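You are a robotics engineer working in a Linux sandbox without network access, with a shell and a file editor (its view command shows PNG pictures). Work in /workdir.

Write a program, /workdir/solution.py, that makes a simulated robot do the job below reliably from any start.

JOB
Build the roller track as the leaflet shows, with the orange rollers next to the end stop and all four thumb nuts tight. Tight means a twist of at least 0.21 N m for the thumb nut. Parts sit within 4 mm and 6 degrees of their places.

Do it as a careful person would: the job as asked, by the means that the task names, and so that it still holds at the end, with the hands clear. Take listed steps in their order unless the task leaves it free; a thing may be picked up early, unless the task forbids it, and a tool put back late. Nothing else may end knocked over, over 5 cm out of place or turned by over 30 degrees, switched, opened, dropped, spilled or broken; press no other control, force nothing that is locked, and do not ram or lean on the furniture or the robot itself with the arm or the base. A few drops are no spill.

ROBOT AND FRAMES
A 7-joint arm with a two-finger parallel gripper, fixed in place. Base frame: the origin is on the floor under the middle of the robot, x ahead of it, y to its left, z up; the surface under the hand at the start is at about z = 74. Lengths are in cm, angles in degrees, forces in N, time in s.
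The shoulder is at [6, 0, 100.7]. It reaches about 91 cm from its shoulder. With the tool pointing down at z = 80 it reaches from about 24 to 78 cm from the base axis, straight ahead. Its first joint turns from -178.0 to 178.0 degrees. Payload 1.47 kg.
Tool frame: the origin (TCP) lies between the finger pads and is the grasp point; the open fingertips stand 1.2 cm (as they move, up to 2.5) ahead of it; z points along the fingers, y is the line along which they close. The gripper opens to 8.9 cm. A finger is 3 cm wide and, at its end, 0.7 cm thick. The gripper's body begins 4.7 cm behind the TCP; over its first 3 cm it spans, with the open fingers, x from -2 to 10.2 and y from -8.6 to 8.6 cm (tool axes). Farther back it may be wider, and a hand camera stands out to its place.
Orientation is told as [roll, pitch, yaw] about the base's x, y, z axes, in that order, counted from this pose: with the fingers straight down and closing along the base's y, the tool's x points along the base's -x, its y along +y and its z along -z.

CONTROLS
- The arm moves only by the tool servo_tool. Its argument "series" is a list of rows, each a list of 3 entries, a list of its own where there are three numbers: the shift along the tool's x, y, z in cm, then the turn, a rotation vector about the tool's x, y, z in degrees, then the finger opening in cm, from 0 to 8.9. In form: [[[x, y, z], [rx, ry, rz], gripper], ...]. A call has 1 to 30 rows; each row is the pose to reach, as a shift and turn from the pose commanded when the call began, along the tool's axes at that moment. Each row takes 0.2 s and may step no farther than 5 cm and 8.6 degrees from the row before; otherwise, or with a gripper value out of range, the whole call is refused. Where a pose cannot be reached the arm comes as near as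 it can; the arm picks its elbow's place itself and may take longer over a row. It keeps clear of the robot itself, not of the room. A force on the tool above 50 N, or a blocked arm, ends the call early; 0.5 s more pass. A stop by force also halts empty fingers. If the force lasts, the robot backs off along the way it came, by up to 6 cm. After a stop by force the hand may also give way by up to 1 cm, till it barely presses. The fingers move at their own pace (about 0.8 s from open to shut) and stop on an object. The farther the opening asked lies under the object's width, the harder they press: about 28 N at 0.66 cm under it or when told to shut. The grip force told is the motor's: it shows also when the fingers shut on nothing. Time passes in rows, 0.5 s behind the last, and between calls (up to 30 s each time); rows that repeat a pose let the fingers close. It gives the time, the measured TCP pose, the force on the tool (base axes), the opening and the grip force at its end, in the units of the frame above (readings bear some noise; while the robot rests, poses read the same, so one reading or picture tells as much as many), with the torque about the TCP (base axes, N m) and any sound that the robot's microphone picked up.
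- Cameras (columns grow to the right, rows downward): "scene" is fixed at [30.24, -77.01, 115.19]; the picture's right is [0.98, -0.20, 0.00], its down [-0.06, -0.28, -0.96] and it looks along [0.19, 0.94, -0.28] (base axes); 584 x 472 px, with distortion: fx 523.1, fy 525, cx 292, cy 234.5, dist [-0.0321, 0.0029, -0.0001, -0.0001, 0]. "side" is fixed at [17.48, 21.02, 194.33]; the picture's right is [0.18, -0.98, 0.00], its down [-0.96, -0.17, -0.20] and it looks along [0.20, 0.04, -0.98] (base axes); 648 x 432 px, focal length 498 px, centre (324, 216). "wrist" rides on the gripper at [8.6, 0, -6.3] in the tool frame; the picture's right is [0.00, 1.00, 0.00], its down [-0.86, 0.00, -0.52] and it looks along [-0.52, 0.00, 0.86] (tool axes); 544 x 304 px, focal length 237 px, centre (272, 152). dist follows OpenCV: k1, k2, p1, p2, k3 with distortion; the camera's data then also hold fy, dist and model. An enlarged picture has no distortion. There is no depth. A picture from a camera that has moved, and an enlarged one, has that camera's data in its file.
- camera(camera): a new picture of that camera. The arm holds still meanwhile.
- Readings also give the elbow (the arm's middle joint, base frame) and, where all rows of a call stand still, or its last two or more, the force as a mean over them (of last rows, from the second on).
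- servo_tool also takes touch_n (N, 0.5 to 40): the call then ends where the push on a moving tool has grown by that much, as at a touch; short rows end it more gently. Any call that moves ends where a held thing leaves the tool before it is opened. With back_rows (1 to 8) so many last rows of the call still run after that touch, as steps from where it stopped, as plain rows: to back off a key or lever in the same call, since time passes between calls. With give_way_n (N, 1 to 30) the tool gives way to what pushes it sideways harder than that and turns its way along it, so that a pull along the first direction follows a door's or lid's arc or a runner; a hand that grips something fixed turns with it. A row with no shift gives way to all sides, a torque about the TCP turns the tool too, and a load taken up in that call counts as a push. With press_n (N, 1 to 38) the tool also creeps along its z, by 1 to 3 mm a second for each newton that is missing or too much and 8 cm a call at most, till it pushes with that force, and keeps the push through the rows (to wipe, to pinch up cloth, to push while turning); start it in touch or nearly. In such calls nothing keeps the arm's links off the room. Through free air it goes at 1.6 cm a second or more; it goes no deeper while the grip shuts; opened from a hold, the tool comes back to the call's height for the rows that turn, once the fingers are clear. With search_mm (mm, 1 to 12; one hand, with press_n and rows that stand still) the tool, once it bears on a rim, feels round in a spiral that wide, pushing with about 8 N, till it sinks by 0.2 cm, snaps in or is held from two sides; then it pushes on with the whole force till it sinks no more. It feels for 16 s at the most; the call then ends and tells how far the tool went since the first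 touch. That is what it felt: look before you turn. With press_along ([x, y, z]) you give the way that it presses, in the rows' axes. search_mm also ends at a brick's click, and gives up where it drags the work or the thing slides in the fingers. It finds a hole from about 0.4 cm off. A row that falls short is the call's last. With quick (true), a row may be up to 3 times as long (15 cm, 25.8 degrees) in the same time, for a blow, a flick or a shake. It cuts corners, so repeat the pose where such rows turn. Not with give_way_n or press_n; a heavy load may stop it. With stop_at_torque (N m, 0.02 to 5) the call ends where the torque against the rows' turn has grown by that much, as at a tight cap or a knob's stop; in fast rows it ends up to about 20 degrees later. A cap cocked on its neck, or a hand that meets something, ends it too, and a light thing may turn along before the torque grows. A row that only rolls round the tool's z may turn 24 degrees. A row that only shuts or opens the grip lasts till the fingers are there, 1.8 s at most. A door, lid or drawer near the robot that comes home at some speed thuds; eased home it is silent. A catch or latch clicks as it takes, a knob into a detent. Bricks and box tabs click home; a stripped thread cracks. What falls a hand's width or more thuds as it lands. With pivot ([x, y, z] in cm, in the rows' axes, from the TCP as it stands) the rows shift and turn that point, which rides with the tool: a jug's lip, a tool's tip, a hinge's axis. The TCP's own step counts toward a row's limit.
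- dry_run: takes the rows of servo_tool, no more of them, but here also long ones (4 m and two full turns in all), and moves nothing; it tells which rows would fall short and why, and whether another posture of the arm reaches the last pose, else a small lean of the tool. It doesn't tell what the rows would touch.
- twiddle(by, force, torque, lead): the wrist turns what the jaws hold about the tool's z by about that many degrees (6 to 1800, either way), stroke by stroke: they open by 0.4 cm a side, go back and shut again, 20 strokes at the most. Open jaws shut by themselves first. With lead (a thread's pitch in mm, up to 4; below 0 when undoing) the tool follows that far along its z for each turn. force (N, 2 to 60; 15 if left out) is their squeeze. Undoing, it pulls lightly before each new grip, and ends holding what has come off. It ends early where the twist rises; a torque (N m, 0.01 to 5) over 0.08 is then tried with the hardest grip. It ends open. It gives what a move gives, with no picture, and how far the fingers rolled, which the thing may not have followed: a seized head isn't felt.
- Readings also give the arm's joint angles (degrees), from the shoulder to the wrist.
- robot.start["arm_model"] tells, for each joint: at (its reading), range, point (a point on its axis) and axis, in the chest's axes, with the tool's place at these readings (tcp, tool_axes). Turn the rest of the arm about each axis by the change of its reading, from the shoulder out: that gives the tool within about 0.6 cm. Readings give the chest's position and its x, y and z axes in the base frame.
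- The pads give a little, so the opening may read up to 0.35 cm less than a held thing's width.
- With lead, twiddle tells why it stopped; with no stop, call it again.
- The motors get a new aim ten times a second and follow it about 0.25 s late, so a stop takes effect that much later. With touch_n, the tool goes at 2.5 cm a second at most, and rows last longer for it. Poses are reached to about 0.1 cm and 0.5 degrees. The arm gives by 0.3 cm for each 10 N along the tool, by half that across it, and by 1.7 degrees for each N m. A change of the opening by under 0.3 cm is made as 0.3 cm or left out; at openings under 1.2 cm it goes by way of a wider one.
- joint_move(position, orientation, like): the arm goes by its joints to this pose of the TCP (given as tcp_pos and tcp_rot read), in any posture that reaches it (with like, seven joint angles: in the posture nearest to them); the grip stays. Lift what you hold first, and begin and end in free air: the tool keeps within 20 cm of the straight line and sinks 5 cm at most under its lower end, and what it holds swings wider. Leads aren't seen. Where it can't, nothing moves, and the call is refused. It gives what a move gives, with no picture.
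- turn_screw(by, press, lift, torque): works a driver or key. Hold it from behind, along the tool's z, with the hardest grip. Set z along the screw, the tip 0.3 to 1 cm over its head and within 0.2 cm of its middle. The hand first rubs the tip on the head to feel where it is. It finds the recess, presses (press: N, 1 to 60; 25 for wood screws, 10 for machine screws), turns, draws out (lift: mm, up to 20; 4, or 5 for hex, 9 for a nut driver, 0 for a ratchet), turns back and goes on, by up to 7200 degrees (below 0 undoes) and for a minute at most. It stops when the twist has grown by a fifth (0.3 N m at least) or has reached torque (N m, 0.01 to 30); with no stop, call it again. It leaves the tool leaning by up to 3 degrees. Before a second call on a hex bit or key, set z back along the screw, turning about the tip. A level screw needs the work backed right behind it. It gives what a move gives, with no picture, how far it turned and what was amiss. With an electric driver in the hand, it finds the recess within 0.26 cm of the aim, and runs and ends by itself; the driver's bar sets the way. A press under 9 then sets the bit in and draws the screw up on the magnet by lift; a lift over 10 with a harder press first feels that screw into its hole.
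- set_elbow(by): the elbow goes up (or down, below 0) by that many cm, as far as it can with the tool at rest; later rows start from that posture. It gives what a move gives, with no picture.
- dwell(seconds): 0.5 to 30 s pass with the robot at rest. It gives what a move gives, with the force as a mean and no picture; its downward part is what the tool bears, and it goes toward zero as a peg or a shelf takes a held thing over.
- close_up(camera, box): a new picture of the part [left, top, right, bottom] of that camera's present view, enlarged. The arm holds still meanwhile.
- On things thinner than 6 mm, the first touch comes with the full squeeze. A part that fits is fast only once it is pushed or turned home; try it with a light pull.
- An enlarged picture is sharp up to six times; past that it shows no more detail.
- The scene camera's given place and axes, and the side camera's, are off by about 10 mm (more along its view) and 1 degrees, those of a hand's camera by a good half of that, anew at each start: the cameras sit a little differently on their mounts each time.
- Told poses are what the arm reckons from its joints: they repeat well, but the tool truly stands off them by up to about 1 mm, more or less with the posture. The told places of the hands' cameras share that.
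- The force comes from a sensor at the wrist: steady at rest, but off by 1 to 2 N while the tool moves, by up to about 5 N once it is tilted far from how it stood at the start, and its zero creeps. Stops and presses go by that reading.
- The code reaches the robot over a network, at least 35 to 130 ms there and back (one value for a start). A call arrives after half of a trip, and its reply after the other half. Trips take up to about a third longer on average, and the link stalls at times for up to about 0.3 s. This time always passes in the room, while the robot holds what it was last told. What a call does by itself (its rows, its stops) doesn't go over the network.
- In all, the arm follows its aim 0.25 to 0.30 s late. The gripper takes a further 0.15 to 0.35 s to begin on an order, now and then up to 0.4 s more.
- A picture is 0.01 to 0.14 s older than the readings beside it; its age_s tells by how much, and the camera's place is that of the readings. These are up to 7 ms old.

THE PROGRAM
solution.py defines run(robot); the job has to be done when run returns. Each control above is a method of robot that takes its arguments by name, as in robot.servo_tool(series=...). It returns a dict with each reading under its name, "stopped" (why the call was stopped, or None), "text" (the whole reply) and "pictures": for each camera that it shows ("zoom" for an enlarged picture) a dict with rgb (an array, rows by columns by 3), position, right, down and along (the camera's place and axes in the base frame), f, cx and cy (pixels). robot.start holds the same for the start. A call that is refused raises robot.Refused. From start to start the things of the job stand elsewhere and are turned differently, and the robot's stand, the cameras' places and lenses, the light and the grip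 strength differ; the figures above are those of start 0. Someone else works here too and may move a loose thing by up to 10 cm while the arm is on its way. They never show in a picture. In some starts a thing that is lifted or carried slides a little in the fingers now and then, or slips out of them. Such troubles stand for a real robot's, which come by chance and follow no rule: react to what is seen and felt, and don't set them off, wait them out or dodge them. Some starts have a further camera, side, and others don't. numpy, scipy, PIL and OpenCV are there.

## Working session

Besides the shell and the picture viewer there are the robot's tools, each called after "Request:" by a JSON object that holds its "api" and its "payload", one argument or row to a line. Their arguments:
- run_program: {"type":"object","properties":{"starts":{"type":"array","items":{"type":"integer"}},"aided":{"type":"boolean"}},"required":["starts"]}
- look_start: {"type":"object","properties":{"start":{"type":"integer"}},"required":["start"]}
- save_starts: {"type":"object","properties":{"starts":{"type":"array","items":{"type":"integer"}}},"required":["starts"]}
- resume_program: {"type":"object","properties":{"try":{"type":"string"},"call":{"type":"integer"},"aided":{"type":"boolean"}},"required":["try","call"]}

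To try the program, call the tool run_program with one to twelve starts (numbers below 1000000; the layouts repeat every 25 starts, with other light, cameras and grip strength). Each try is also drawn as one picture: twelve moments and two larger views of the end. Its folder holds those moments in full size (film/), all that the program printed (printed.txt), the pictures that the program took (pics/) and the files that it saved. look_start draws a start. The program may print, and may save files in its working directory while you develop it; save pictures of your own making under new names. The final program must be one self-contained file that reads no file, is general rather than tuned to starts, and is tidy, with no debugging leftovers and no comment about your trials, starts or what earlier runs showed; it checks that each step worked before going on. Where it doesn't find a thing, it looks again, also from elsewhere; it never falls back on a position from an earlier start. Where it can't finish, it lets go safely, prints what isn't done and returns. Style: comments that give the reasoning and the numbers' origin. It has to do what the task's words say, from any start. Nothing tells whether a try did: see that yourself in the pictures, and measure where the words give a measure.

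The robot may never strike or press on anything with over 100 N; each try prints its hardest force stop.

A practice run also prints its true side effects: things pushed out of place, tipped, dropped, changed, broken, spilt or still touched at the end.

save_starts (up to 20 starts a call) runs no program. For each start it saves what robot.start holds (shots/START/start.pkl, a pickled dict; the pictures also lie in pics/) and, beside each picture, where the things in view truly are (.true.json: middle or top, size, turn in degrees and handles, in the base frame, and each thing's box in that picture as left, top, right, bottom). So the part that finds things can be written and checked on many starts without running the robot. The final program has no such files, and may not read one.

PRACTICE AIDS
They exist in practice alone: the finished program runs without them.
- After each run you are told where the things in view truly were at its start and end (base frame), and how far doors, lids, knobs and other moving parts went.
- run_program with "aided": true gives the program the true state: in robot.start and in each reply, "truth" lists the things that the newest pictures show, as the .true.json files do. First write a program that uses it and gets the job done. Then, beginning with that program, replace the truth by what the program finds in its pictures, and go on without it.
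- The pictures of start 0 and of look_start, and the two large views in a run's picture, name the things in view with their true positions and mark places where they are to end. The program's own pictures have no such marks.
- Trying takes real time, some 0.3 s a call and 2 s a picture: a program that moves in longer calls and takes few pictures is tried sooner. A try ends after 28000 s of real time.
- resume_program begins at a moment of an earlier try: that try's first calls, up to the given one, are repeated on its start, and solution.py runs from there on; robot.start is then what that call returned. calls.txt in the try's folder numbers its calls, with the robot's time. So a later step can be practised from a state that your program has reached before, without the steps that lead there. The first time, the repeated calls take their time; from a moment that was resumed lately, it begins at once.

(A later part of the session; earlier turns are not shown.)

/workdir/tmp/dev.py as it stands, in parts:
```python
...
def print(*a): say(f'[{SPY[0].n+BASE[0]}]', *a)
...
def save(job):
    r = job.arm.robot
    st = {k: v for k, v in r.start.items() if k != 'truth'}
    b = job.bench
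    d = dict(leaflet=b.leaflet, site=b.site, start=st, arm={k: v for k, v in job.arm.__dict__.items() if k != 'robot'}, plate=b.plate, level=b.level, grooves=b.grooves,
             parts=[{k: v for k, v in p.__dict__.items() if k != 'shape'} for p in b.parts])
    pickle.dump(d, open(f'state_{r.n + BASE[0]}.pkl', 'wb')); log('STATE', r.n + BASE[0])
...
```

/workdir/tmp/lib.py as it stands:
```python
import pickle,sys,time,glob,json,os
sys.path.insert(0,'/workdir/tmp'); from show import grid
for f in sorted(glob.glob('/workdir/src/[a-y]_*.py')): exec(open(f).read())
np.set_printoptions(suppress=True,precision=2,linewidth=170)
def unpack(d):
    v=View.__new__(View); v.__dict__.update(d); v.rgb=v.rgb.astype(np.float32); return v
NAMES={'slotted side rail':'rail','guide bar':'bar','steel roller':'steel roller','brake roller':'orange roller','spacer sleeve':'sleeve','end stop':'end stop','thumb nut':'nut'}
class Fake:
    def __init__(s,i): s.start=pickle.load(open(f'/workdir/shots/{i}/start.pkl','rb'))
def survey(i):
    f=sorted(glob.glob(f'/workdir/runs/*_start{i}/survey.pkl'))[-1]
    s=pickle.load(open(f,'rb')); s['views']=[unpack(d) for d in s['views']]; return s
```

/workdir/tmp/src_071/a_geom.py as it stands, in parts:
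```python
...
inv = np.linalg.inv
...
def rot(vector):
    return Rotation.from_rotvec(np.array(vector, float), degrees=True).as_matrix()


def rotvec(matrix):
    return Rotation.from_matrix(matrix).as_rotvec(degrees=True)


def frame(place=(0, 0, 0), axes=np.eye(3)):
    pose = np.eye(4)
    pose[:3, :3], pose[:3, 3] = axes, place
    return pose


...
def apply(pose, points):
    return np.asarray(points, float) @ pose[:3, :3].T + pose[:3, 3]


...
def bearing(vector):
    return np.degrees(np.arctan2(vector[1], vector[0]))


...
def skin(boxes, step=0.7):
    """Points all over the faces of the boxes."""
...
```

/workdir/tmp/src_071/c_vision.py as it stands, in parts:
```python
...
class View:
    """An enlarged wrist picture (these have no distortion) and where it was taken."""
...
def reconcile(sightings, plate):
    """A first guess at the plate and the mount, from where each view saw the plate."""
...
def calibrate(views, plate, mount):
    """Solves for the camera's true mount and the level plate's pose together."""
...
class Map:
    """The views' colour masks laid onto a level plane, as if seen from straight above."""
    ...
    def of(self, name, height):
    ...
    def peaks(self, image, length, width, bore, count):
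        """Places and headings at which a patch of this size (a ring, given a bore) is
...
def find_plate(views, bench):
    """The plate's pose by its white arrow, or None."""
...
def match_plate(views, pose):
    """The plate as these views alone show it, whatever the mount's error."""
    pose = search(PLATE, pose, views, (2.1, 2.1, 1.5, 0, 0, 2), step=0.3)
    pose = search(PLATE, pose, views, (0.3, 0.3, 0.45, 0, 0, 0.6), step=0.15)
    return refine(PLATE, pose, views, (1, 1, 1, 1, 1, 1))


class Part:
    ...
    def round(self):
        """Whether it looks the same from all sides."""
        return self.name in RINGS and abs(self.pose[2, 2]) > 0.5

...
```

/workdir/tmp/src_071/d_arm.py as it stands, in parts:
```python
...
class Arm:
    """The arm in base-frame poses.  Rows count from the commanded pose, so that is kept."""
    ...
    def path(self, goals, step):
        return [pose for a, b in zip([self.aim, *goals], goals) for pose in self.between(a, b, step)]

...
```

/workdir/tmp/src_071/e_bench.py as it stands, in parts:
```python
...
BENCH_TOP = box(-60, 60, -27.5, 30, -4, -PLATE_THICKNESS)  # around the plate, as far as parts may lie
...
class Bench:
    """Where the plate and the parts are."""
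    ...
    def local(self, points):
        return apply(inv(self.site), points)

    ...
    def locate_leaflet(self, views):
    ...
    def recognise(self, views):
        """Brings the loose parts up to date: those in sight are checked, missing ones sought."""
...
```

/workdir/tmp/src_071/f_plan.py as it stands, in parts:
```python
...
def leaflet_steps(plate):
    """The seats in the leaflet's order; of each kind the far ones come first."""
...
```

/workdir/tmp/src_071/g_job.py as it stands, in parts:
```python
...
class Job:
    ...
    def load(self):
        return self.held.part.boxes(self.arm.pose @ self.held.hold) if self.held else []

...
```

```bash
cd /workdir; grep -n "\bguess\b" src/*.py; sed -i 's/\btrial\b/guess/g' src/c_vision.py; ./mk.sh; grep -n "\bguess\b" solution.py; rm -rf tmp/src_073; cp -r src tmp/src_073; md5sum solution.py
```

```text
src/c_vision.py:144:    """A first guess at the plate and the mount, from where each view saw the plate."""
461:            guess = varied(first, axes, values @ free)
462:            return np.concatenate([m.misses(guess) for m in matches] + [0.03 * values])
471:    """A first guess at the plate and the mount, from where each view saw the plate."""
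478:        guess, mount = unpack(values)
479:        return np.concatenate([apply(told @ mount @ seen - guess, marks).ravel() for told, seen in sightings]
494:        guess = unpack(values)[0]
495:        return np.concatenate([m.misses(guess) for m in matches] + [0.03 * values[:6]])
96dcd2c64edd934e3a292ab0dcb76453  solution.py
```

Request:
{"api": "run_program", "payload": {
  "starts": [16,17,18,19,20]
}}

```text
start 16: the program ran to its end; ended at 2145 s after 957 calls; force stops 0; side effects: none; picture: runs/073_start16/film.png
truly, at the start (base frame, cm): slotted side rail middle [63.3, 13.6, 75.8], turned 180.0 degrees; guide bar middle [64.6, 25.1, 74.8], turned 1.0 degrees; slotted side rail middle [68.1, 19.4, 75.8], turned 0.0 degrees; guide bar middle [72.0, 33.6, 74.8], turned 12.0 degrees; steel roller middle [52.2, -45.1, 76.2], turned 0.0 degrees; steel roller middle [62.9, -43.8, 76.2], turned 0.0 degrees; steel roller middle [68.3, -43.1, 76.2], turned 0.0 degrees; steel roller middle [79.0, -41.7, 76.2], turned 0.0 degrees; brake roller middle [57.6, -44.5, 76.2], turned 0.0 degrees; brake roller middle [73.7, -42.4, 76.2], turned 0.0 degrees; spacer sleeve middle [60.1, 8.0, 75.5], turned 4.0 degrees; spacer sleeve middle [55.6, -5.4, 75.5], turned 172.0 degrees; spacer sleeve middle [62.5, -30.6, 75.5], turned 27.0 degrees; spacer sleeve middle [50.2, -15.2, 75.5], turned -125.0 degrees; end stop middle [50.9, -25.2, 77.1], turned -153.0 degrees; thumb nut middle [51.6, 5.6, 74.8], turned 94.0 degrees
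truly, at the end (base frame, cm): slotted side rail middle [82.0, -9.0, 76.6], turned 90.0 degrees; guide bar middle [82.0, -9.1, 82.2], turned -90.0 degrees; slotted side rail middle [64.9, -9.0, 76.6], turned -90.0 degrees; guide bar middle [64.9, -9.0, 82.2], turned -90.0 degrees; steel roller middle [73.4, 2.4, 77.5], turned -90.0 degrees; steel roller middle [73.4, -2.2, 77.5], turned -90.0 degrees; steel roller middle [73.3, -6.7, 77.5], turned -90.0 degrees; steel roller middle [73.5, -11.3, 77.5], turned -90.0 degrees; brake roller middle [73.4, -16.0, 77.5], turned -90.0 degrees; brake roller middle [73.4, -20.6, 77.5], turned -90.0 degrees; spacer sleeve middle [82.0, 5.9, 79.9], turned 33.0 degrees; spacer sleeve middle [65.0, 6.0, 79.9], turned 171.0 degrees; spacer sleeve middle [81.9, -24.0, 79.9], turned 12.0 degrees; spacer sleeve middle [64.9, -24.1, 79.9], turned -128.0 degrees; end stop middle [73.4, -24.0, 77.9], turned -90.0 degrees; thumb nut middle [65.0, 6.0, 83.8], turned 113.0 degrees
Trouble: the base plate was not seen well enough
The track is built; its nuts bear 0.51, 0.49, 0.37, 0.40 N m.

start 17: the program ran to its end; ended at 2011 s after 862 calls; force stops 0; side effects: none; picture: runs/073_start17/film.png
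truly, at the start (base frame, cm): slotted side rail middle [57.5, 23.5, 75.8], turned 0.0 degrees; guide bar middle [57.5, 35.2, 74.8], turned 0.0 degrees; slotted side rail middle [56.3, 29.6, 75.8], turned -7.0 degrees; guide bar middle [59.0, 51.7, 74.8], turned -179.0 degrees; steel roller middle [47.3, -34.2, 76.2], turned 0.0 degrees; steel roller middle [58.1, -35.2, 76.2], turned 0.0 degrees; steel roller middle [63.5, -35.7, 76.2], turned 0.0 degrees; steel roller middle [74.2, -36.7, 76.2], turned 0.0 degrees; brake roller middle [52.7, -34.7, 76.2], turned 0.0 degrees; brake roller middle [68.8, -36.2, 76.2], turned 0.0 degrees; spacer sleeve middle [60.0, 39.9, 75.5], turned -172.0 degrees; spacer sleeve middle [46.4, 1.8, 75.5], turned 166.0 degrees; spacer sleeve middle [48.5, 18.6, 75.5], turned 18.0 degrees; spacer sleeve middle [41.4, -23.9, 75.5], turned 10.0 degrees; end stop middle [45.1, -11.2, 77.1], turned -71.0 degrees; thumb nut middle [41.0, 18.4, 74.8], turned -62.0 degrees
truly, at the end (base frame, cm): slotted side rail middle [72.0, 1.0, 76.6], turned 90.0 degrees; guide bar middle [72.0, 1.0, 82.2], turned 90.0 degrees; slotted side rail middle [55.0, 1.0, 76.6], turned 90.0 degrees; guide bar middle [55.0, 0.9, 82.2], turned -90.0 degrees; steel roller middle [63.5, 12.5, 77.5], turned -89.0 degrees; steel roller middle [63.6, 7.9, 77.5], turned -90.0 degrees; steel roller middle [63.6, 3.3, 77.5], turned -90.0 degrees; steel roller middle [63.6, -1.3, 77.5], turned -90.0 degrees; brake roller middle [63.5, -5.9, 77.5], turned -90.0 degrees; brake roller middle [63.4, -10.5, 77.5], turned -90.0 degrees; spacer sleeve middle [55.0, 16.0, 79.9], turned 143.0 degrees; spacer sleeve middle [72.0, -14.0, 79.9], turned 150.0 degrees; spacer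 sleeve middle [72.0, 16.0, 79.9], turned 3.0 degrees; spacer sleeve middle [55.0, -14.0, 79.9], turned 25.0 degrees; end stop middle [63.5, -14.0, 77.9], turned -90.0 degrees; thumb nut middle [55.0, 16.0, 83.8], turned -43.0 degrees
The track is built; its nuts bear 0.49, 0.42, 0.44, 0.39 N m.

start 18: the program ran to its end; ended at 2000 s after 917 calls; force stops 0; side effects: none; picture: runs/073_start18/film.png
truly, at the start (base frame, cm): slotted side rail middle [59.0, 28.4, 75.8], turned 0.0 degrees; guide bar middle [63.1, 40.8, 74.8], turned -180.0 degrees; slotted side rail middle [59.8, 34.2, 75.8], turned 7.0 degrees; guide bar middle [60.3, 51.1, 74.8], turned -17.0 degrees; steel roller middle [51.2, -33.7, 76.2], turned 0.0 degrees; steel roller middle [61.4, -30.2, 76.2], turned 0.0 degrees; steel roller middle [66.6, -28.5, 76.2], turned 0.0 degrees; steel roller middle [76.8, -25.0, 76.2], turned 0.0 degrees; brake roller middle [56.3, -32.0, 76.2], turned 0.0 degrees; brake roller middle [71.7, -26.7, 76.2], turned 0.0 degrees; spacer sleeve middle [50.4, 5.4, 75.5], turned -173.0 degrees; spacer sleeve middle [38.6, 36.8, 75.5], turned -17.0 degrees; spacer sleeve middle [46.8, 12.4, 75.5], turned -139.0 degrees; spacer sleeve middle [42.3, -12.7, 75.5], turned 150.0 degrees; end stop middle [46.4, -7.4, 77.1], turned -2.0 degrees; thumb nut middle [38.4, 24.4, 74.8], turned -57.0 degrees
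truly, at the end (base frame, cm): slotted side rail middle [72.1, 6.1, 76.6], turned 90.0 degrees; guide bar middle [72.0, 6.0, 82.2], turned -90.0 degrees; slotted side rail middle [55.0, 6.0, 76.6], turned 90.0 degrees; guide bar middle [55.0, 6.1, 82.2], turned 90.0 degrees; steel roller middle [63.6, 17.5, 77.5], turned -90.0 degrees; steel roller middle [63.5, 12.9, 77.5], turned -90.0 degrees; steel roller middle [63.5, 8.3, 77.5], turned -91.0 degrees; steel roller middle [63.6, 3.7, 77.5], turned 90.0 degrees; brake roller middle [63.5, -0.9, 77.5], turned -91.0 degrees; brake roller middle [63.5, -5.5, 77.5], turned -91.0 degrees; spacer sleeve middle [72.0, -9.0, 79.9], turned 172.0 degrees; spacer sleeve middle [55.0, 21.0, 79.9], turned -42.0 degrees; spacer sleeve middle [72.0, 21.0, 79.9], turned -142.0 degrees; spacer sleeve middle [55.0, -9.0, 79.9], turned 149.0 degrees; end stop middle [63.5, -9.0, 77.9], turned 90.0 degrees; thumb nut middle [55.0, 21.0, 83.8], turned -26.0 degrees
Trouble: the rail is no longer where it was
Trouble: stopped in row 19: the held thing left the tool; the commanded pose is now the measured one
Trouble: no viewpoint within reach
Trouble: no viewpoint within reach
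Trouble: no viewpoint within reach
Trouble: no viewpoint within reach
Trouble: the nut is not where it was
Stopped: six tries at one step have failed
Not done: fit nut

start 19: the program ran to its end; ended at 2133 s after 968 calls; force stops 0; side effects: none; picture: runs/073_start19/film.png
truly, at the start (base frame, cm): slotted side rail middle [64.0, 20.0, 75.8], turned 2.0 degrees; guide bar middle [62.4, 29.7, 74.8], turned -1.0 degrees; slotted side rail middle [60.3, 25.0, 75.8], turned 2.0 degrees; guide bar middle [62.0, 43.4, 74.8], turned -146.0 degrees; steel roller middle [46.2, -34.2, 76.2], turned 0.0 degrees; steel roller middle [57.0, -34.4, 76.2], turned 0.0 degrees; steel roller middle [62.4, -34.5, 76.2], turned 0.0 degrees; steel roller middle [73.2, -34.7, 76.2], turned 0.0 degrees; brake roller middle [51.6, -34.3, 76.2], turned 0.0 degrees; brake roller middle [67.8, -34.6, 76.2], turned 0.0 degrees; spacer sleeve middle [51.1, -9.3, 75.5], turned -167.0 degrees; spacer sleeve middle [52.6, 7.6, 75.5], turned 162.0 degrees; spacer sleeve middle [45.0, 5.3, 75.5], turned 72.0 degrees; spacer sleeve middle [54.9, 13.9, 75.5], turned -103.0 degrees; end stop middle [49.7, -19.2, 77.1], turned -67.0 degrees; thumb nut middle [47.6, 13.4, 74.8], turned -169.0 degrees
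truly, at the end (base frame, cm): slotted side rail middle [59.9, -4.1, 76.6], turned -90.0 degrees; guide bar middle [77.0, -4.0, 82.2], turned -90.0 degrees; slotted side rail middle [76.9, -4.0, 76.6], turned -90.0 degrees; guide bar middle [60.0, -4.0, 82.2], turned 90.0 degrees; steel roller middle [68.3, 7.4, 77.5], turned -90.0 degrees; steel roller middle [68.4, 2.8, 77.5], turned -89.0 degrees; steel roller middle [68.5, -1.8, 77.5], turned -90.0 degrees; steel roller middle [68.4, -6.4, 77.5], turned -90.0 degrees; brake roller middle [68.4, -10.9, 77.5], turned -90.0 degrees; brake roller middle [68.4, -15.5, 77.5], turned -90.0 degrees; spacer sleeve middle [77.0, -19.0, 79.9], turned 133.0 degrees; spacer sleeve middle [60.0, 10.9, 79.9], turned 173.0 degrees; spacer sleeve middle [60.0, -19.0, 79.9], turned 50.0 degrees; spacer sleeve middle [77.0, 11.0, 79.9], turned -98.0 degrees; end stop middle [68.5, -19.1, 77.9], turned -90.0 degrees; thumb nut middle [60.0, -19.0, 83.8], turned 49.0 degrees
Trouble: the nut is not in the fingers
The track is built; its nuts bear 0.39, 0.36, 0.43, 0.36 N m.

start 20: the program ran to its end; ended at 2178 s after 948 calls; force stops 0; side effects: none; picture: runs/073_start20/film.png
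truly, at the start (base frame, cm): slotted side rail middle [58.2, 8.9, 75.8], turned -6.0 degrees; guide bar middle [54.6, 20.2, 74.8], turned 6.0 degrees; slotted side rail middle [56.0, 14.4, 75.8], turned 0.0 degrees; guide bar middle [65.1, 28.6, 74.8], turned -5.0 degrees; steel roller middle [48.3, -45.9, 76.2], turned 0.0 degrees; steel roller middle [58.9, -48.1, 76.2], turned 0.0 degrees; steel roller middle [64.2, -49.1, 76.2], turned 0.0 degrees; steel roller middle [74.7, -51.2, 76.2], turned 0.0 degrees; brake roller middle [53.6, -47.0, 76.2], turned 0.0 degrees; brake roller middle [69.5, -50.2, 76.2], turned 0.0 degrees; spacer sleeve middle [47.4, -4.8, 75.5], turned -14.0 degrees; spacer sleeve middle [43.8, -25.1, 75.5], turned -112.0 degrees; spacer sleeve middle [49.3, -28.2, 75.5], turned 97.0 degrees; spacer sleeve middle [37.8, -46.8, 75.5], turned 73.0 degrees; end stop middle [47.6, -33.8, 77.1], turned -90.0 degrees; thumb nut middle [37.9, 0.6, 74.8], turned -152.0 degrees
truly, at the end (base frame, cm): slotted side rail middle [55.0, -14.1, 76.6], turned -90.0 degrees; guide bar middle [72.0, -14.0, 82.2], turned -90.0 degrees; slotted side rail middle [72.0, -14.1, 76.6], turned -90.0 degrees; guide bar middle [55.0, -14.0, 82.2], turned -90.0 degrees; steel roller middle [63.5, -2.6, 77.5], turned -90.0 degrees; steel roller middle [63.4, -7.2, 77.5], turned -90.0 degrees; steel roller middle [63.3, -11.9, 77.5], turned -90.0 degrees; steel roller middle [63.5, -16.4, 77.5], turned -90.0 degrees; brake roller middle [63.4, -21.0, 77.5], turned -90.0 degrees; brake roller middle [63.4, -25.6, 77.5], turned -90.0 degrees; spacer sleeve middle [72.0, 0.9, 79.9], turned -46.0 degrees; spacer sleeve middle [55.0, 1.0, 79.9], turned -67.0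 degrees; spacer sleeve middle [72.0, -29.1, 79.9], turned 112.0 degrees; spacer sleeve middle [55.0, -29.1, 79.9], turned 118.0 degrees; end stop middle [63.5, -29.1, 77.9], turned -90.0 degrees; thumb nut middle [55.0, 1.0, 83.8], turned -109.0 degrees
The track is built; its nuts bear 0.37, 0.52, 0.55, 0.38 N m.
```

View /workdir/runs/073_start18/film.png

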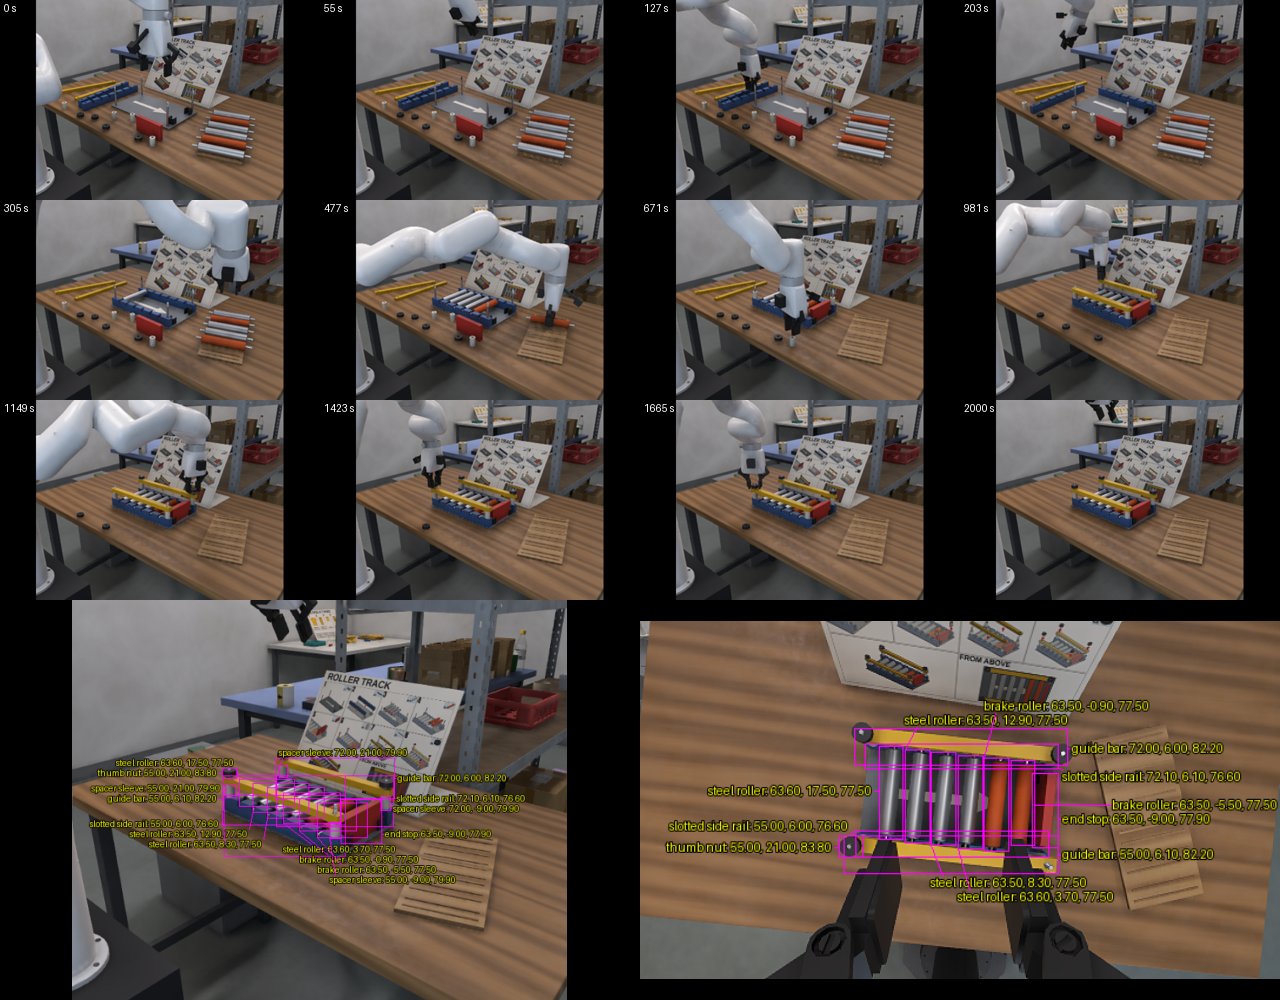

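```bash
cd /workdir; grep -n "left the tool\|thud" runs/073_start18/calls.txt | head; tail -190 runs/073_start18/calls.txt | cut -c1-170 | head -200; ls runs/073_start18/pics | wc -l
```

```text
728 1670.9 s servo_tool
729 1671.0 s close_up
730 1671.2 s close_up
731 1671.3 s close_up
732 1671.5 s close_up
733 1679.1 s servo_tool
734 1679.2 s close_up
735 1680.8 s servo_tool
736 1683.9 s servo_tool
737 1685.9 s servo_tool
738 1686.0 s close_up
739 1690.5 s servo_tool
740 1692.4 s servo_tool
741 1694.5 s servo_tool
742 1699.4 s servo_tool
743 1699.5 s close_up
744 1699.7 s close_up
745 1699.8 s close_up
746 1700.0 s close_up
747 1704.7 s servo_tool
748 1704.8 s close_up
749 1704.9 s close_up
750 1705.1 s close_up
751 1705.2 s close_up
752 1709.9 s servo_tool
753 1710.0 s close_up
754 1710.2 s close_up
755 1710.3 s close_up
756 1710.5 s close_up
757 1711.8 s set_elbow
758 1715.7 s servo_tool
759 1715.8 s close_up
760 1716.0 s close_up
761 1716.1 s close_up
762 1716.3 s close_up
763 1720.8 s servo_tool
764 1721.0 s close_up
765 1721.1 s close_up
766 1721.3 s close_up
767 1721.4 s close_up
768 1725.9 s servo_tool
769 1726.1 s close_up
770 1726.3 s close_up
771 1726.5 s close_up
772 1726.6 s close_up
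773 1754.1 s set_elbow
774 1756.2 s servo_tool
775 1758.3 s servo_tool
776 1762.8 s servo_tool
777 1762.9 s close_up
778 1763.0 s close_up
779 1763.2 s close_up
780 1763.3 s close_up
781 1768.0 s servo_tool
782 1768.2 s close_up
783 1768.3 s close_up
784 1768.5 s close_up
785 1768.6 s close_up
786 1773.3 s servo_tool
787 1773.4 s close_up
788 1773.6 s close_up
789 1773.7 s close_up
790 1773.9 s close_up
791 1777.8 s servo_tool
792 1777.9 s close_up
793 1778.0 s close_up
794 1778.2 s close_up
795 1778.3 s close_up
796 1782.8 s servo_tool
797 1783.0 s close_up
798 1783.1 s close_up
799 1783.2 s close_up
800 1783.4 s close_up
801 1787.9 s servo_tool
802 1788.0 s close_up
803 1788.2 s close_up
804 1788.3 s close_up
805 1788.4 s close_up
806 1806.4 s set_elbow
807 1808.3 s servo_tool
808 1810.4 s servo_tool
809 1815.1 s servo_tool
810 1815.3 s close_up
811 1815.4 s close_up
812 1815.6 s close_up
813 1815.7 s close_up
814 1816.7 s set_elbow
815 1817.7 s set_elbow
816 1822.3 s servo_tool
817 1822.5 s close_up
818 1822.6 s close_up
819 1822.8 s close_up
820 1822.9 s close_up
821 1827.6 s servo_tool
822 1827.7 s close_up
823 1827.9 s close_up
824 1828.0 s close_up
825 1828.2 s close_up
826 1832.1 s servo_tool
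827 1832.2 s close_up
828 1832.3 s close_up
829 1832.5 s close_up
830 1832.6 s close_up
831 1837.2 s servo_tool
832 1837.3 s close_up
833 1837.4 s close_up
834 1837.6 s close_up
835 1837.7 s close_up
836 1842.2 s servo_tool
837 1842.5 s close_up
838 1842.6 s close_up
839 1842.7 s close_up
840 1842.9 s close_up
841 1870.1 s set_elbow
842 1872.2 s servo_tool
843 1874.3 s servo_tool
844 1875.4 s set_elbow
845 1879.9 s servo_tool
846 1880.0 s close_up
847 1880.2 s close_up
848 1880.3 s close_up
849 1880.5 s close_up
850 1885.2 s servo_tool
851 1885.3 s close_up
852 1885.4 s close_up
853 1885.6 s close_up
854 1885.7 s close_up
855 1890.4 s servo_tool
856 1890.5 s close_up
857 1890.7 s close_up
858 1890.8 s close_up
859 1891.0 s close_up
860 1894.9 s servo_tool
861 1895.0 s close_up
862 1895.2 s close_up
863 1895.3 s close_up
864 1895.4 s close_up
865 1899.9 s servo_tool
866 1900.0 s close_up
867 1900.2 s close_up
868 1900.3 s close_up
869 1900.5 s close_up
870 1905.0 s servo_tool
871 1905.1 s close_up
872 1905.2 s close_up
873 1905.4 s close_up
874 1905.5 s close_up
875 1930.6 s set_elbow
876 1932.7 s servo_tool
877 1934.8 s servo_tool
878 1939.2 s servo_tool
879 1939.4 s close_up
880 1939.5 s close_up
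881 1939.7 s close_up
882 1939.8 s close_up
883 1944.5 s servo_tool
884 1944.7 s close_up
885 1944.8 s close_up
886 1944.9 s close_up
887 1945.0 s close_up
888 1949.7 s servo_tool
889 1949.9 s close_up
890 1950.0 s close_up
891 1950.2 s close_up
892 1950.3 s close_up
893 1954.2 s servo_tool
894 1954.3 s close_up
895 1954.5 s close_up
896 1954.6 s close_up
897 1954.7 s close_up
898 1959.2 s servo_tool
899 1959.4 s close_up
900 1959.5 s close_up
901 1959.7 s close_up
902 1959.8 s close_up
903 1964.3 s servo_tool
904 1964.5 s close_up
905 1964.6 s close_up
906 1964.7 s close_up
907 1964.9 s close_up
908 1981.9 s set_elbow
909 1987.2 s servo_tool
910 1987.3 s close_up
911 1987.5 s close_up
912 1987.6 s close_up
913 1987.7 s close_up
914 1990.7 s servo_tool
915 1992.7 s servo_tool
916 1993.7 s set_elbow
917 2000.0 s servo_tool
754
```

```bash
cd /workdir; cat > tmp/pic.py <<'E'
import sys,glob,os
run=sys.argv[1]; d='/workdir/runs/'+run
calls=[l.split() for l in open(d+'/calls.txt') if l[0].isdigit()]
ups=[int(c[0]) for c in calls if c[3]=='close_up']
pics=sorted(glob.glob(d+'/pics/*_zoom.png'),key=lambda f:int(os.path.basename(f).split('_')[0]))
m=dict(zip(ups[len(ups)-len(pics):],pics))
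a,b=int(sys.argv[2]),int(sys.argv[3])
print(*[m[k] for k in sorted(m) if a<=k<=b])
E
cat tmp/mont.py; python3 tmp/mont.py tmp/g.png $(python3 tmp/pic.py 073_start18 734 756); sed -n 1,3p runs/073_start18/calls.txt; ls runs/073_start18/film
```

```text
import sys
from PIL import Image, ImageDraw
def mont(files, out, w=520, cols=3):
    ims=[]
    for f in files:
        im=Image.open(f).convert('RGB'); im=im.resize((w,int(im.height*w/im.width)))
        ImageDraw.Draw(im).text((4,4),f.split('/')[-1],fill=(255,0,0)); ims.append(im)
    h=max(i.height for i in ims); rows=(len(ims)+cols-1)//cols
    M=Image.new('RGB',(w*cols,h*rows))
    for k,i in enumerate(ims): M.paste(i,((k%cols)*w,(k//cols)*h))
    M.save(out)
if __name__=='__main__': mont(sys.argv[2:],sys.argv[1])
1 2.3 s servo_tool
2 5.8 s joint_move
3 7.2 s servo_tool
00_0s.png
01_55s.png
02_127s.png
03_203s.png
04_305s.png
05_477s.png
06_671s.png
07_981s.png
08_1149s.png
09_1423s.png
10_1665s.png
11_2000s.png
```

View /workdir/tmp/g.png

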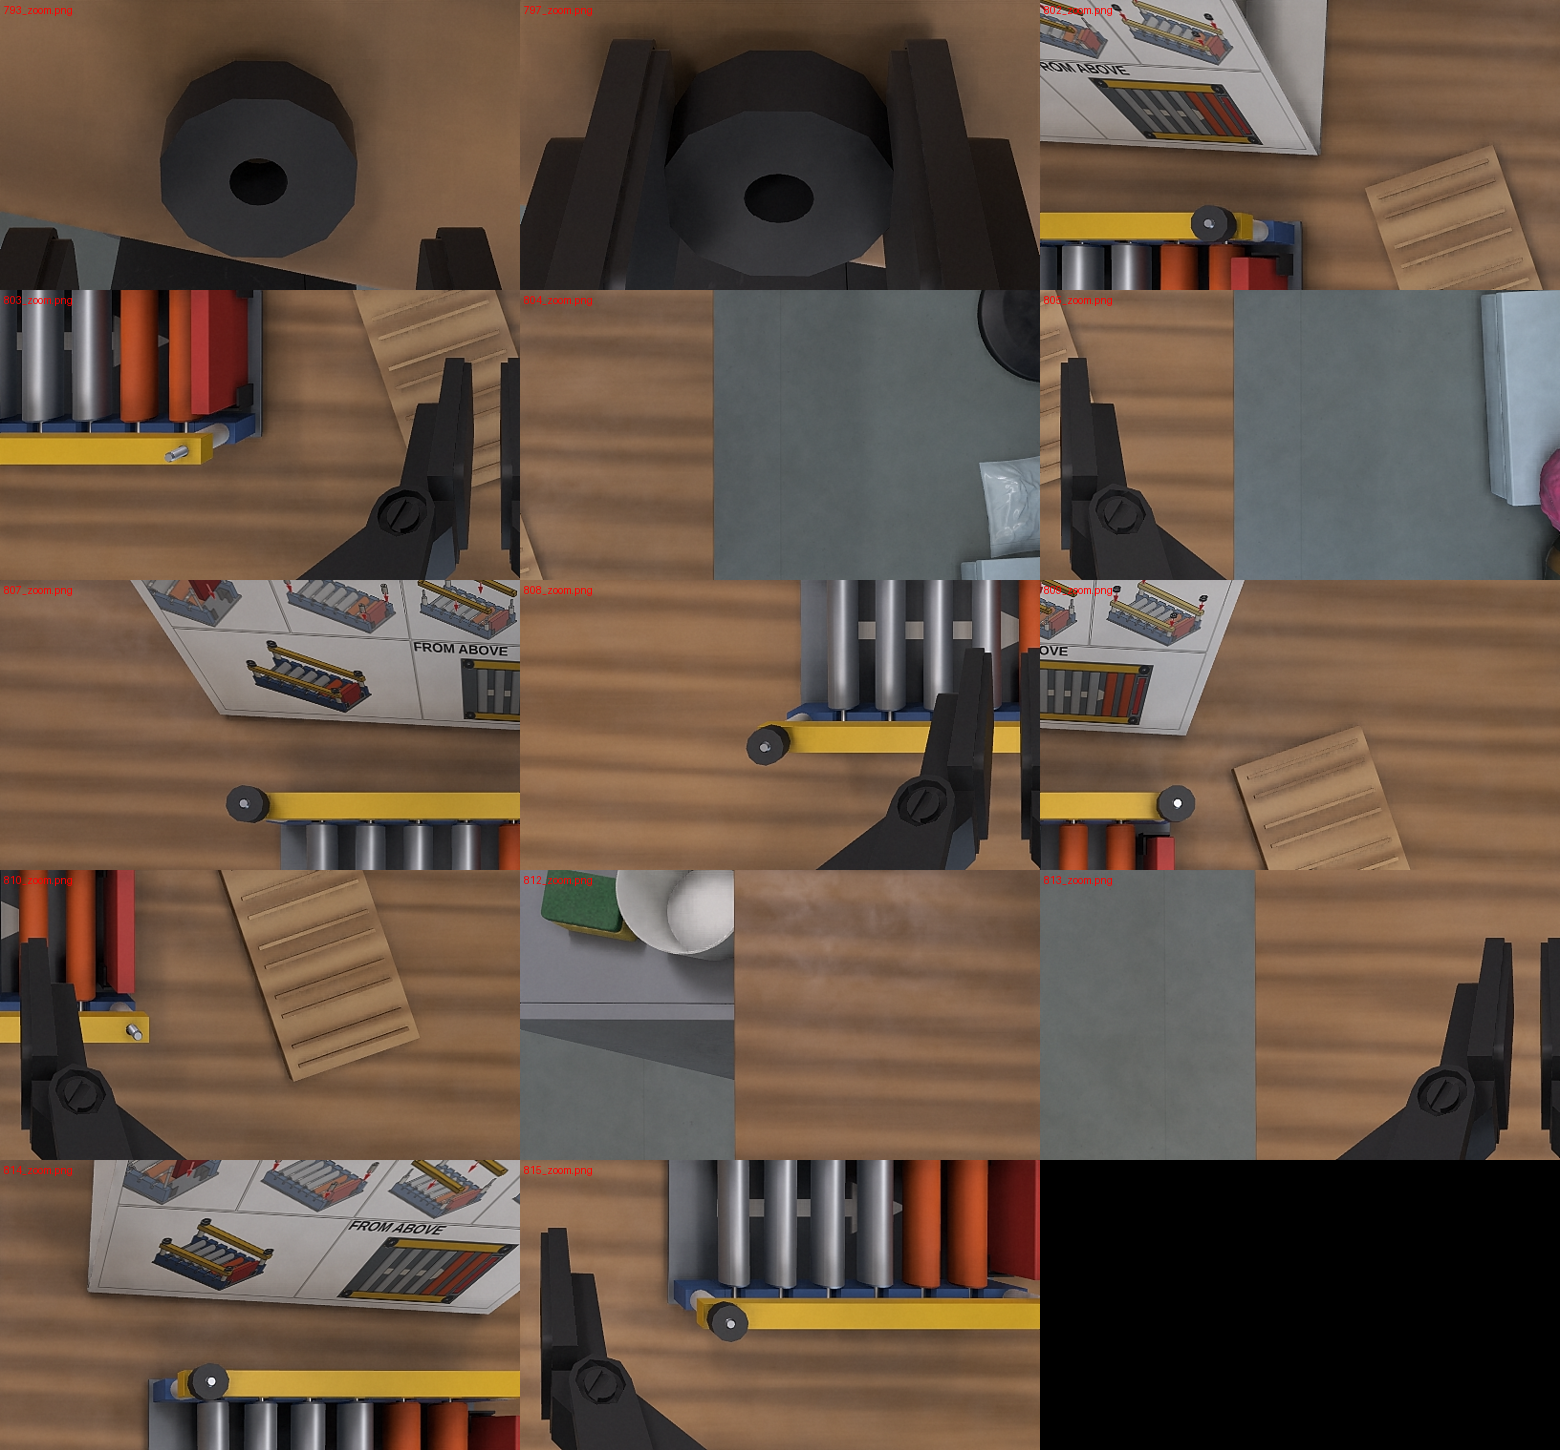

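```bash
cd /workdir; python3 tmp/mont.py tmp/g.png $(python3 tmp/pic.py 073_start18 758 772); python3 - <<'E'
import json,glob,subprocess
fs=subprocess.check_output('python3 tmp/pic.py 073_start18 734 760',shell=True,text=True).split()
for f in fs[:3]:
    p=json.load(open(f[:-3]+'json')); print(f[-14:],p['position'],p['along'])
E
ls -la runs/073_start18/ runs/073_start18/pics | head -30; ls runs/073_start18/pics | grep -v zoom | head
```

```text
s/793_zoom.png [47.33, 10.49, 87.12] [-0.4991, -0.1315, -0.8566]
s/797_zoom.png [47.4, 10.44, 83.06] [-0.5018, -0.128, -0.8555]
s/802_zoom.png [67.58, -35.01, 118.83] [-0.0015, 0.0048, -1.0]
runs/073_start18/:
total 1604
drwxr-xr-x   4 agent agent    4096 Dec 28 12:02 .
drwxr-xr-x 223 agent agent   12288 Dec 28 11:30 ..
-rw-r--r--   1 agent agent   20568 Jan  1  1970 calls.txt
drwxr-xr-x   2 agent agent    4096 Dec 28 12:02 film
-rw-r--r--   1 agent agent 1455532 Jan  1  1970 film.png
drwxr-xr-x   2 agent agent   28672 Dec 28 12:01 pics
-rw-r--r--   1 agent agent     383 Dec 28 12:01 printed.txt
-rw-r--r--   1 agent agent  101318 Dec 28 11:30 solution.py

runs/073_start18/pics:
total 75616
drwxr-xr-x 2 agent agent  28672 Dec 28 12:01 .
drwxr-xr-x 4 agent agent   4096 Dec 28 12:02 ..
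-rw-r--r-- 1 agent agent    278 Jan  1  1970 000_scene.json
-rw-r--r-- 1 agent agent 406158 Jan  1  1970 000_scene.png
-rw-r--r-- 1 agent agent    197 Jan  1  1970 000_side.json
-rw-r--r-- 1 agent agent 473365 Jan  1  1970 000_side.png
-rw-r--r-- 1 agent agent    190 Jan  1  1970 000_wrist.json
-rw-r--r-- 1 agent agent 231564 Jan  1  1970 000_wrist.png
-rw-r--r-- 1 agent agent    197 Jan  1  1970 005_zoom.json
-rw-r--r-- 1 agent agent 239810 Jan  1  1970 005_zoom.png
-rw-r--r-- 1 agent agent    201 Jan  1  1970 008_zoom.json
-rw-r--r-- 1 agent agent 223263 Jan  1  1970 008_zoom.png
-rw-r--r-- 1 agent agent    197 Jan  1  1970 009_zoom.json
-rw-r--r-- 1 agent agent 212492 Jan  1  1970 009_zoom.png
-rw-r--r-- 1 agent agent    195 Jan  1  1970 011_zoom.json
-rw-r--r-- 1 agent agent 193592 Jan  1  1970 011_zoom.png
-rw-r--r-- 1 agent agent    195 Jan  1  1970 012_zoom.json
000_scene.json
000_scene.png
000_side.json
000_side.png
000_wrist.json
000_wrist.png
```

View /workdir/tmp/g.png

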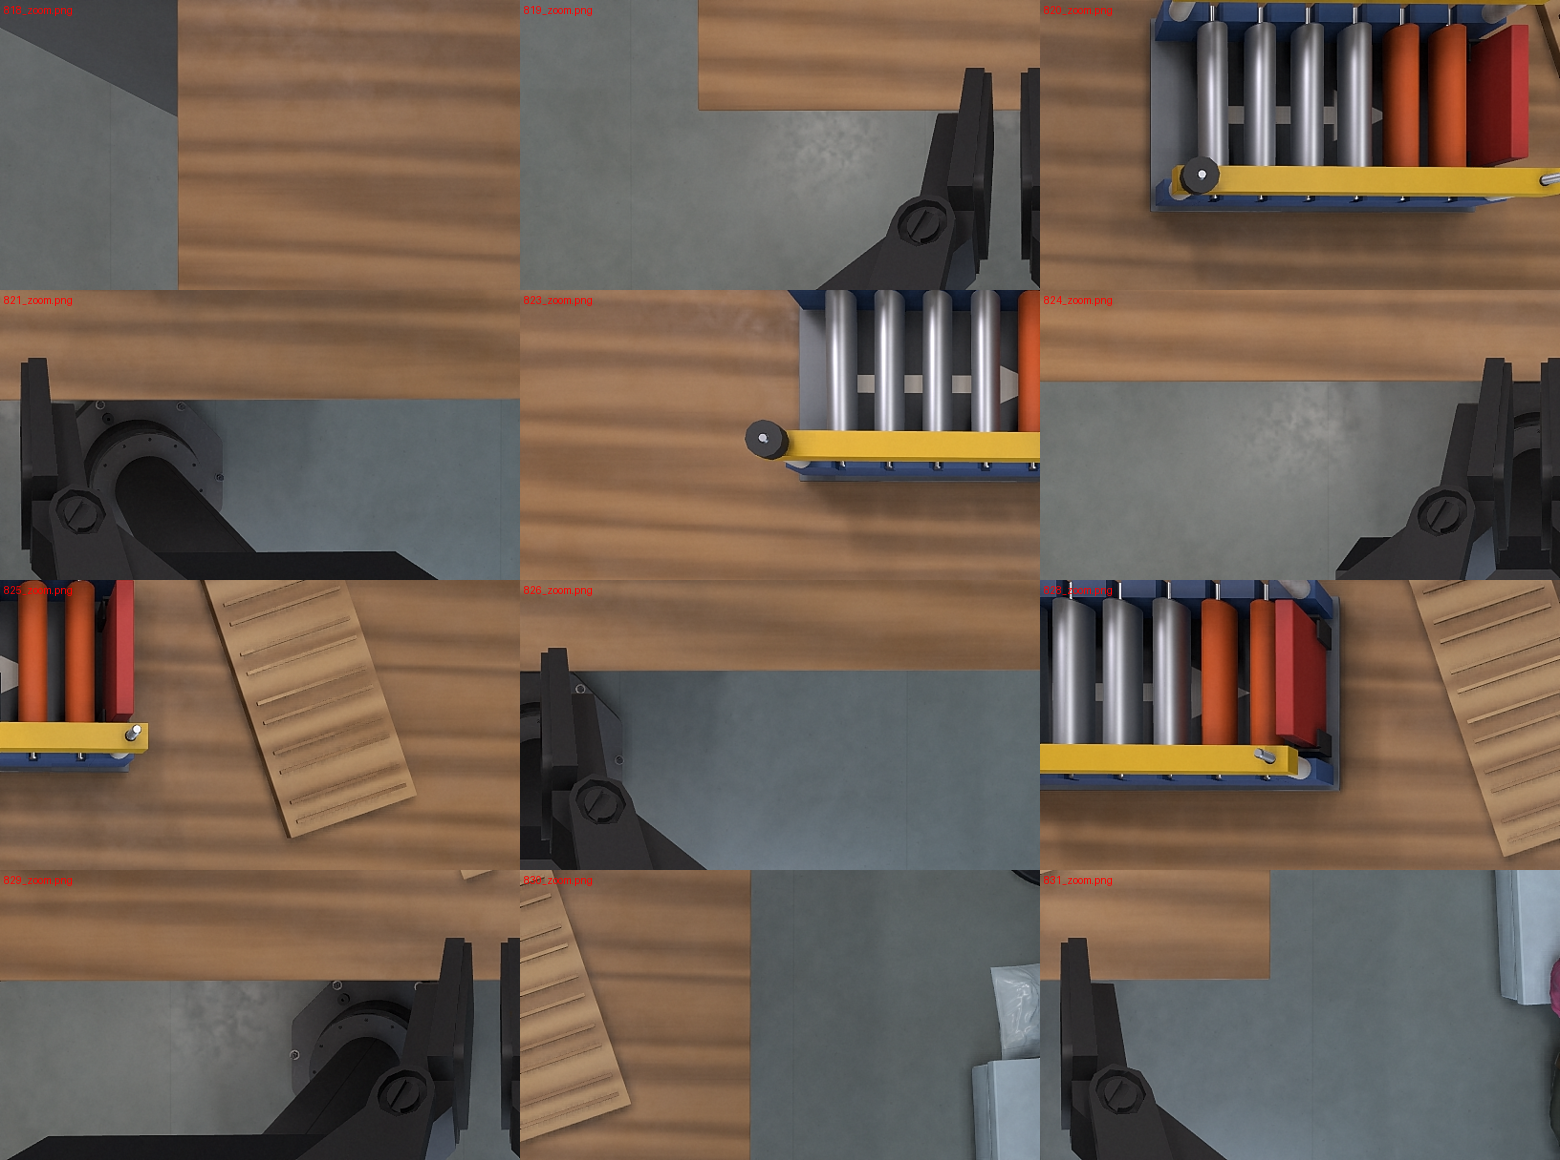

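View /workdir/runs/073_start18/film/11_2000s.png

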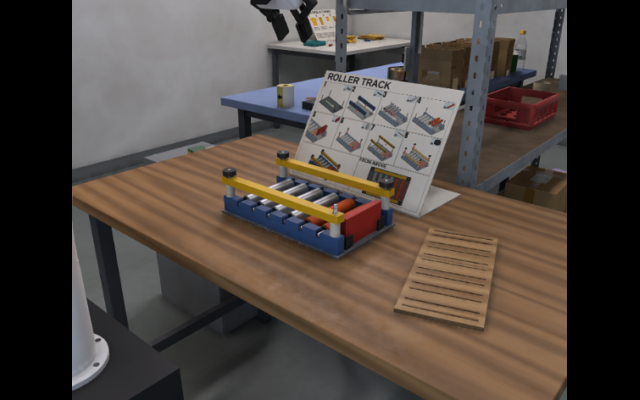

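```bash
cd /workdir; python3 - <<'E'
from PIL import Image
d='runs/073_start18/pics/'
ims=[]
for f,(x,y) in (('821',(108,127)),('829',(343,127)),('826',(60,110))):
    im=Image.open(d+f+'_zoom.png'); s=im.width/520
    ims.append(im.crop([int(s*v) for v in (x-50,y-40,x+50,y+40)]).resize((500,400),Image.LANCZOS).point(lambda v:min(255,v*2)))
M=Image.new('RGB',(1500,400))
for k,i in enumerate(ims): M.paste(i,(500*k,0))
M.save('tmp/g.png')
E
cat > /tmp/probe.py <<'E'
def run(robot):
    s = robot.start
    print(s.get('text')); print([ (t['name'], t['centre'], t['tilt']) for t in s.get('truth') or [] if 'nut' in t['name']])
    r = robot.dwell(seconds=2); print(r['text'])
E
cp solution.py tmp/final_073.py
```

```text
(no output)
```

View /workdir/tmp/g.png

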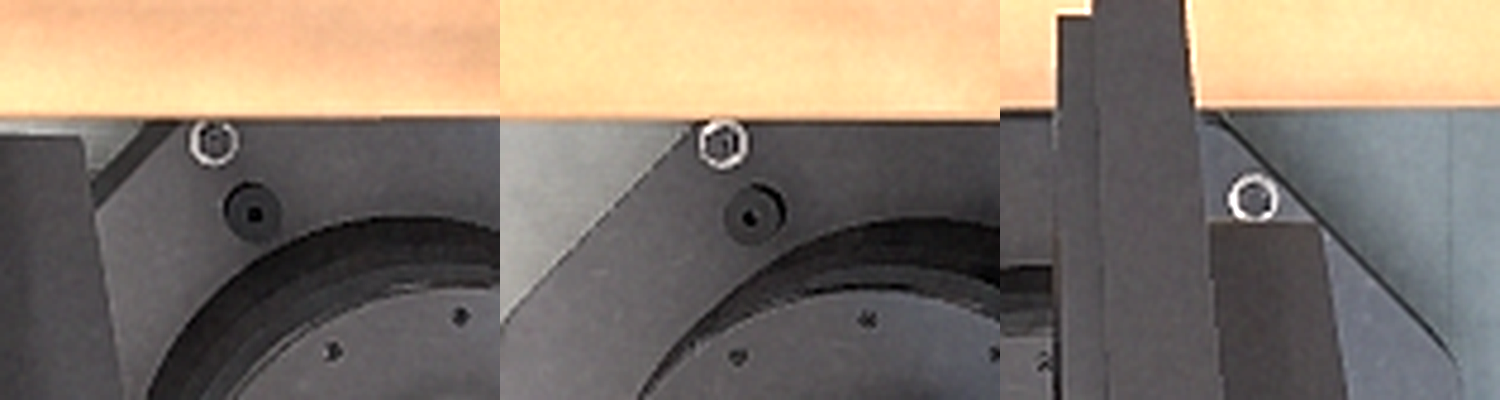

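```bash
cd /workdir; cat > tmp/t_cal.py <<'E'
exec(open('/workdir/tmp/lib.py').read())
def pics(run):
    d='/workdir/runs/'+run
    calls=[l.split() for l in open(d+'/calls.txt') if l[0].isdigit()]
    ups=[int(c[0]) for c in calls if c[3]=='close_up']
    fs=sorted(glob.glob(d+'/pics/*_zoom.png'),key=lambda f:int(os.path.basename(f).split('_')[0]))
    return dict(zip(ups,fs))
T2C = Arm(Fake(0)).tool_to_camera
def view(f, mount=np.eye(4), w=0.8):
    p=json.load(open(f[:-3]+'json')); p['rgb']=cv2.imread(f)[...,::-1]; return View(p,mount,T2C,w)
def cal(run, first=0):
    P=pics(run); ks=sorted(P)[first:]
    for n,k in enumerate(ks[:9]):
        plate=find_plate([view(P[k])],74.0); print('find',k,None if plate is None else (plate[:3,3],bearing(plate[:3,0])))
        if plate is not None: break
    plate=frame([*plate[:2,3],74.8],rot(Z*bearing(plate[:3,0]))); views,s=[],[]
    for j in range(8):
        pair=[view(P[k]) for k in ks[n+1+2*j:n+3+2*j]]
        seen,q=match_plate(pair,plate); print(ks[n+1+2*j],round(q,2),(inv(plate)@seen)[:3,3])
        if q>0.45: views+=pair; s.append((pair[0].told,inv(pair[0].pose)@seen))
    if len(s)>=3:
        r=calibrate(views,*reconcile(s,plate)); print(r[0][:3,3],r[1][:3,3],rotvec(r[1][:3,:3]),r[2]); return P,r
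if __name__=='__main__':
    cal('073_start16'); cal('073_start16',17)
    P,(plate,mount,_)=cal('073_start18')
    b=Bench(Arm(Fake(0))); b.plate=b.site=plate; b.seats=leaflet_steps(plate)
    views=[view(P[k],mount) for k in sorted(P) if 743<=k<=772]; b.locate_leaflet(views)
    for s in b.seats[:-1]:
        p=Part(s.name,s.pose); p.fitted=True; b.parts.append(p)
    b.recognise(views)
    for p in b.parts:
        if not p.fitted: print(p.name,p.vague,b.local(p.place))
    corners = apply(b.site, skin([BENCH_TOP], 999)); plan = Map(views, corners.min(0), corners.max(0))
    im=plan.of('nut',76); print([(b.local([*a,75])[:2],round(c,2)) for a,_,c in plan.peaks(im,2.6,2.6,0.01,10)])
    cv2.imwrite('/workdir/tmp/g.png',(im*255).astype(np.uint8))
E
python3 tmp/t_cal.py
```

```text
find 4 (array([ 92.65, -11.13,  77.12]), np.float64(-91.65023773835013))
6 0.36 [0.41 1.86 0.69]
9 0.5 [-2.07  0.58  1.75]
12 0.25 [ 0.04 -0.12 -0.97]
15 0.29 [ 1.73  2.21 -0.15]
18 0.29 [-0.94 -2.15 -2.1 ]
21 0.4 [-0.55  0.64  2.  ]
24 0.3 [-0.74  0.22  1.24]
27 0.25 [ 0.99 -1.56 -1.29]
find 34 (array([74.04, -9.26, 74.51]), np.float64(-89.900266265243))
36 0.97 [ 0.09 -0.19 -0.3 ]
39 0.99 [-0.64 -0.29 -0.22]
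42 0.92 [-0.28 -0.2  -0.4 ]
45 0.98 [ 0.06 -0.29 -0.36]
48 0.96 [ 0.06 -0.46 -0.37]
51 0.87 [ 0.01 -0.84 -0.4 ]
54 0.97 [ 0.09 -0.91 -0.35]
57 0.97 [ 0.14 -0.4  -0.34]
[73.44 -9.02 74.82] [-0.22  0.28 -0.23] [-0.21 -0.15  0.19] 0.024419598041429832
find 4 (array([63.35,  6.81, 73.68]), np.float64(-90.10653960385471))
6 0.96 [ 0.23 -0.24 -1.15]
9 0.98 [ 0.89 -0.43 -1.  ]
12 0.84 [ 1.16 -0.53 -0.84]
15 0.86 [ 0.39 -0.51 -0.86]
18 0.87 [ 0.18 -0.21 -0.65]
21 0.89 [ 0.15  0.49 -0.74]
24 0.99 [ 0.74  0.7  -1.02]
27 0.97 [ 0.05  0.18 -0.82]
[63.48  6.06 74.83] [ 0.17  0.01 -0.9 ] [-0.02  0.72 -0.12] 0.020401035117745006
nut True [-59.59  15.44   0.65]
[(array([-59.59,  15.44]), np.float64(0.55)), (array([-14.19,   5.87]), np.float64(0.52)), (array([-59.6 ,  23.04]), np.float64(0.49)), (array([-59.6 ,  19.84]), np.float64(0.48)), (array([ 60.03, -24.9 ]), np.float64(0.48)), (array([-59.59,  11.84]), np.float64(0.45)), (array([ 3.  , 19.47]), np.float64(0.43)), (array([ 36.63, -27.51]), np.float64(0.43)), (array([ 44.23, -27.51]), np.float64(0.43)), (array([4.21, 6.27]), np.float64(0.42))]
```

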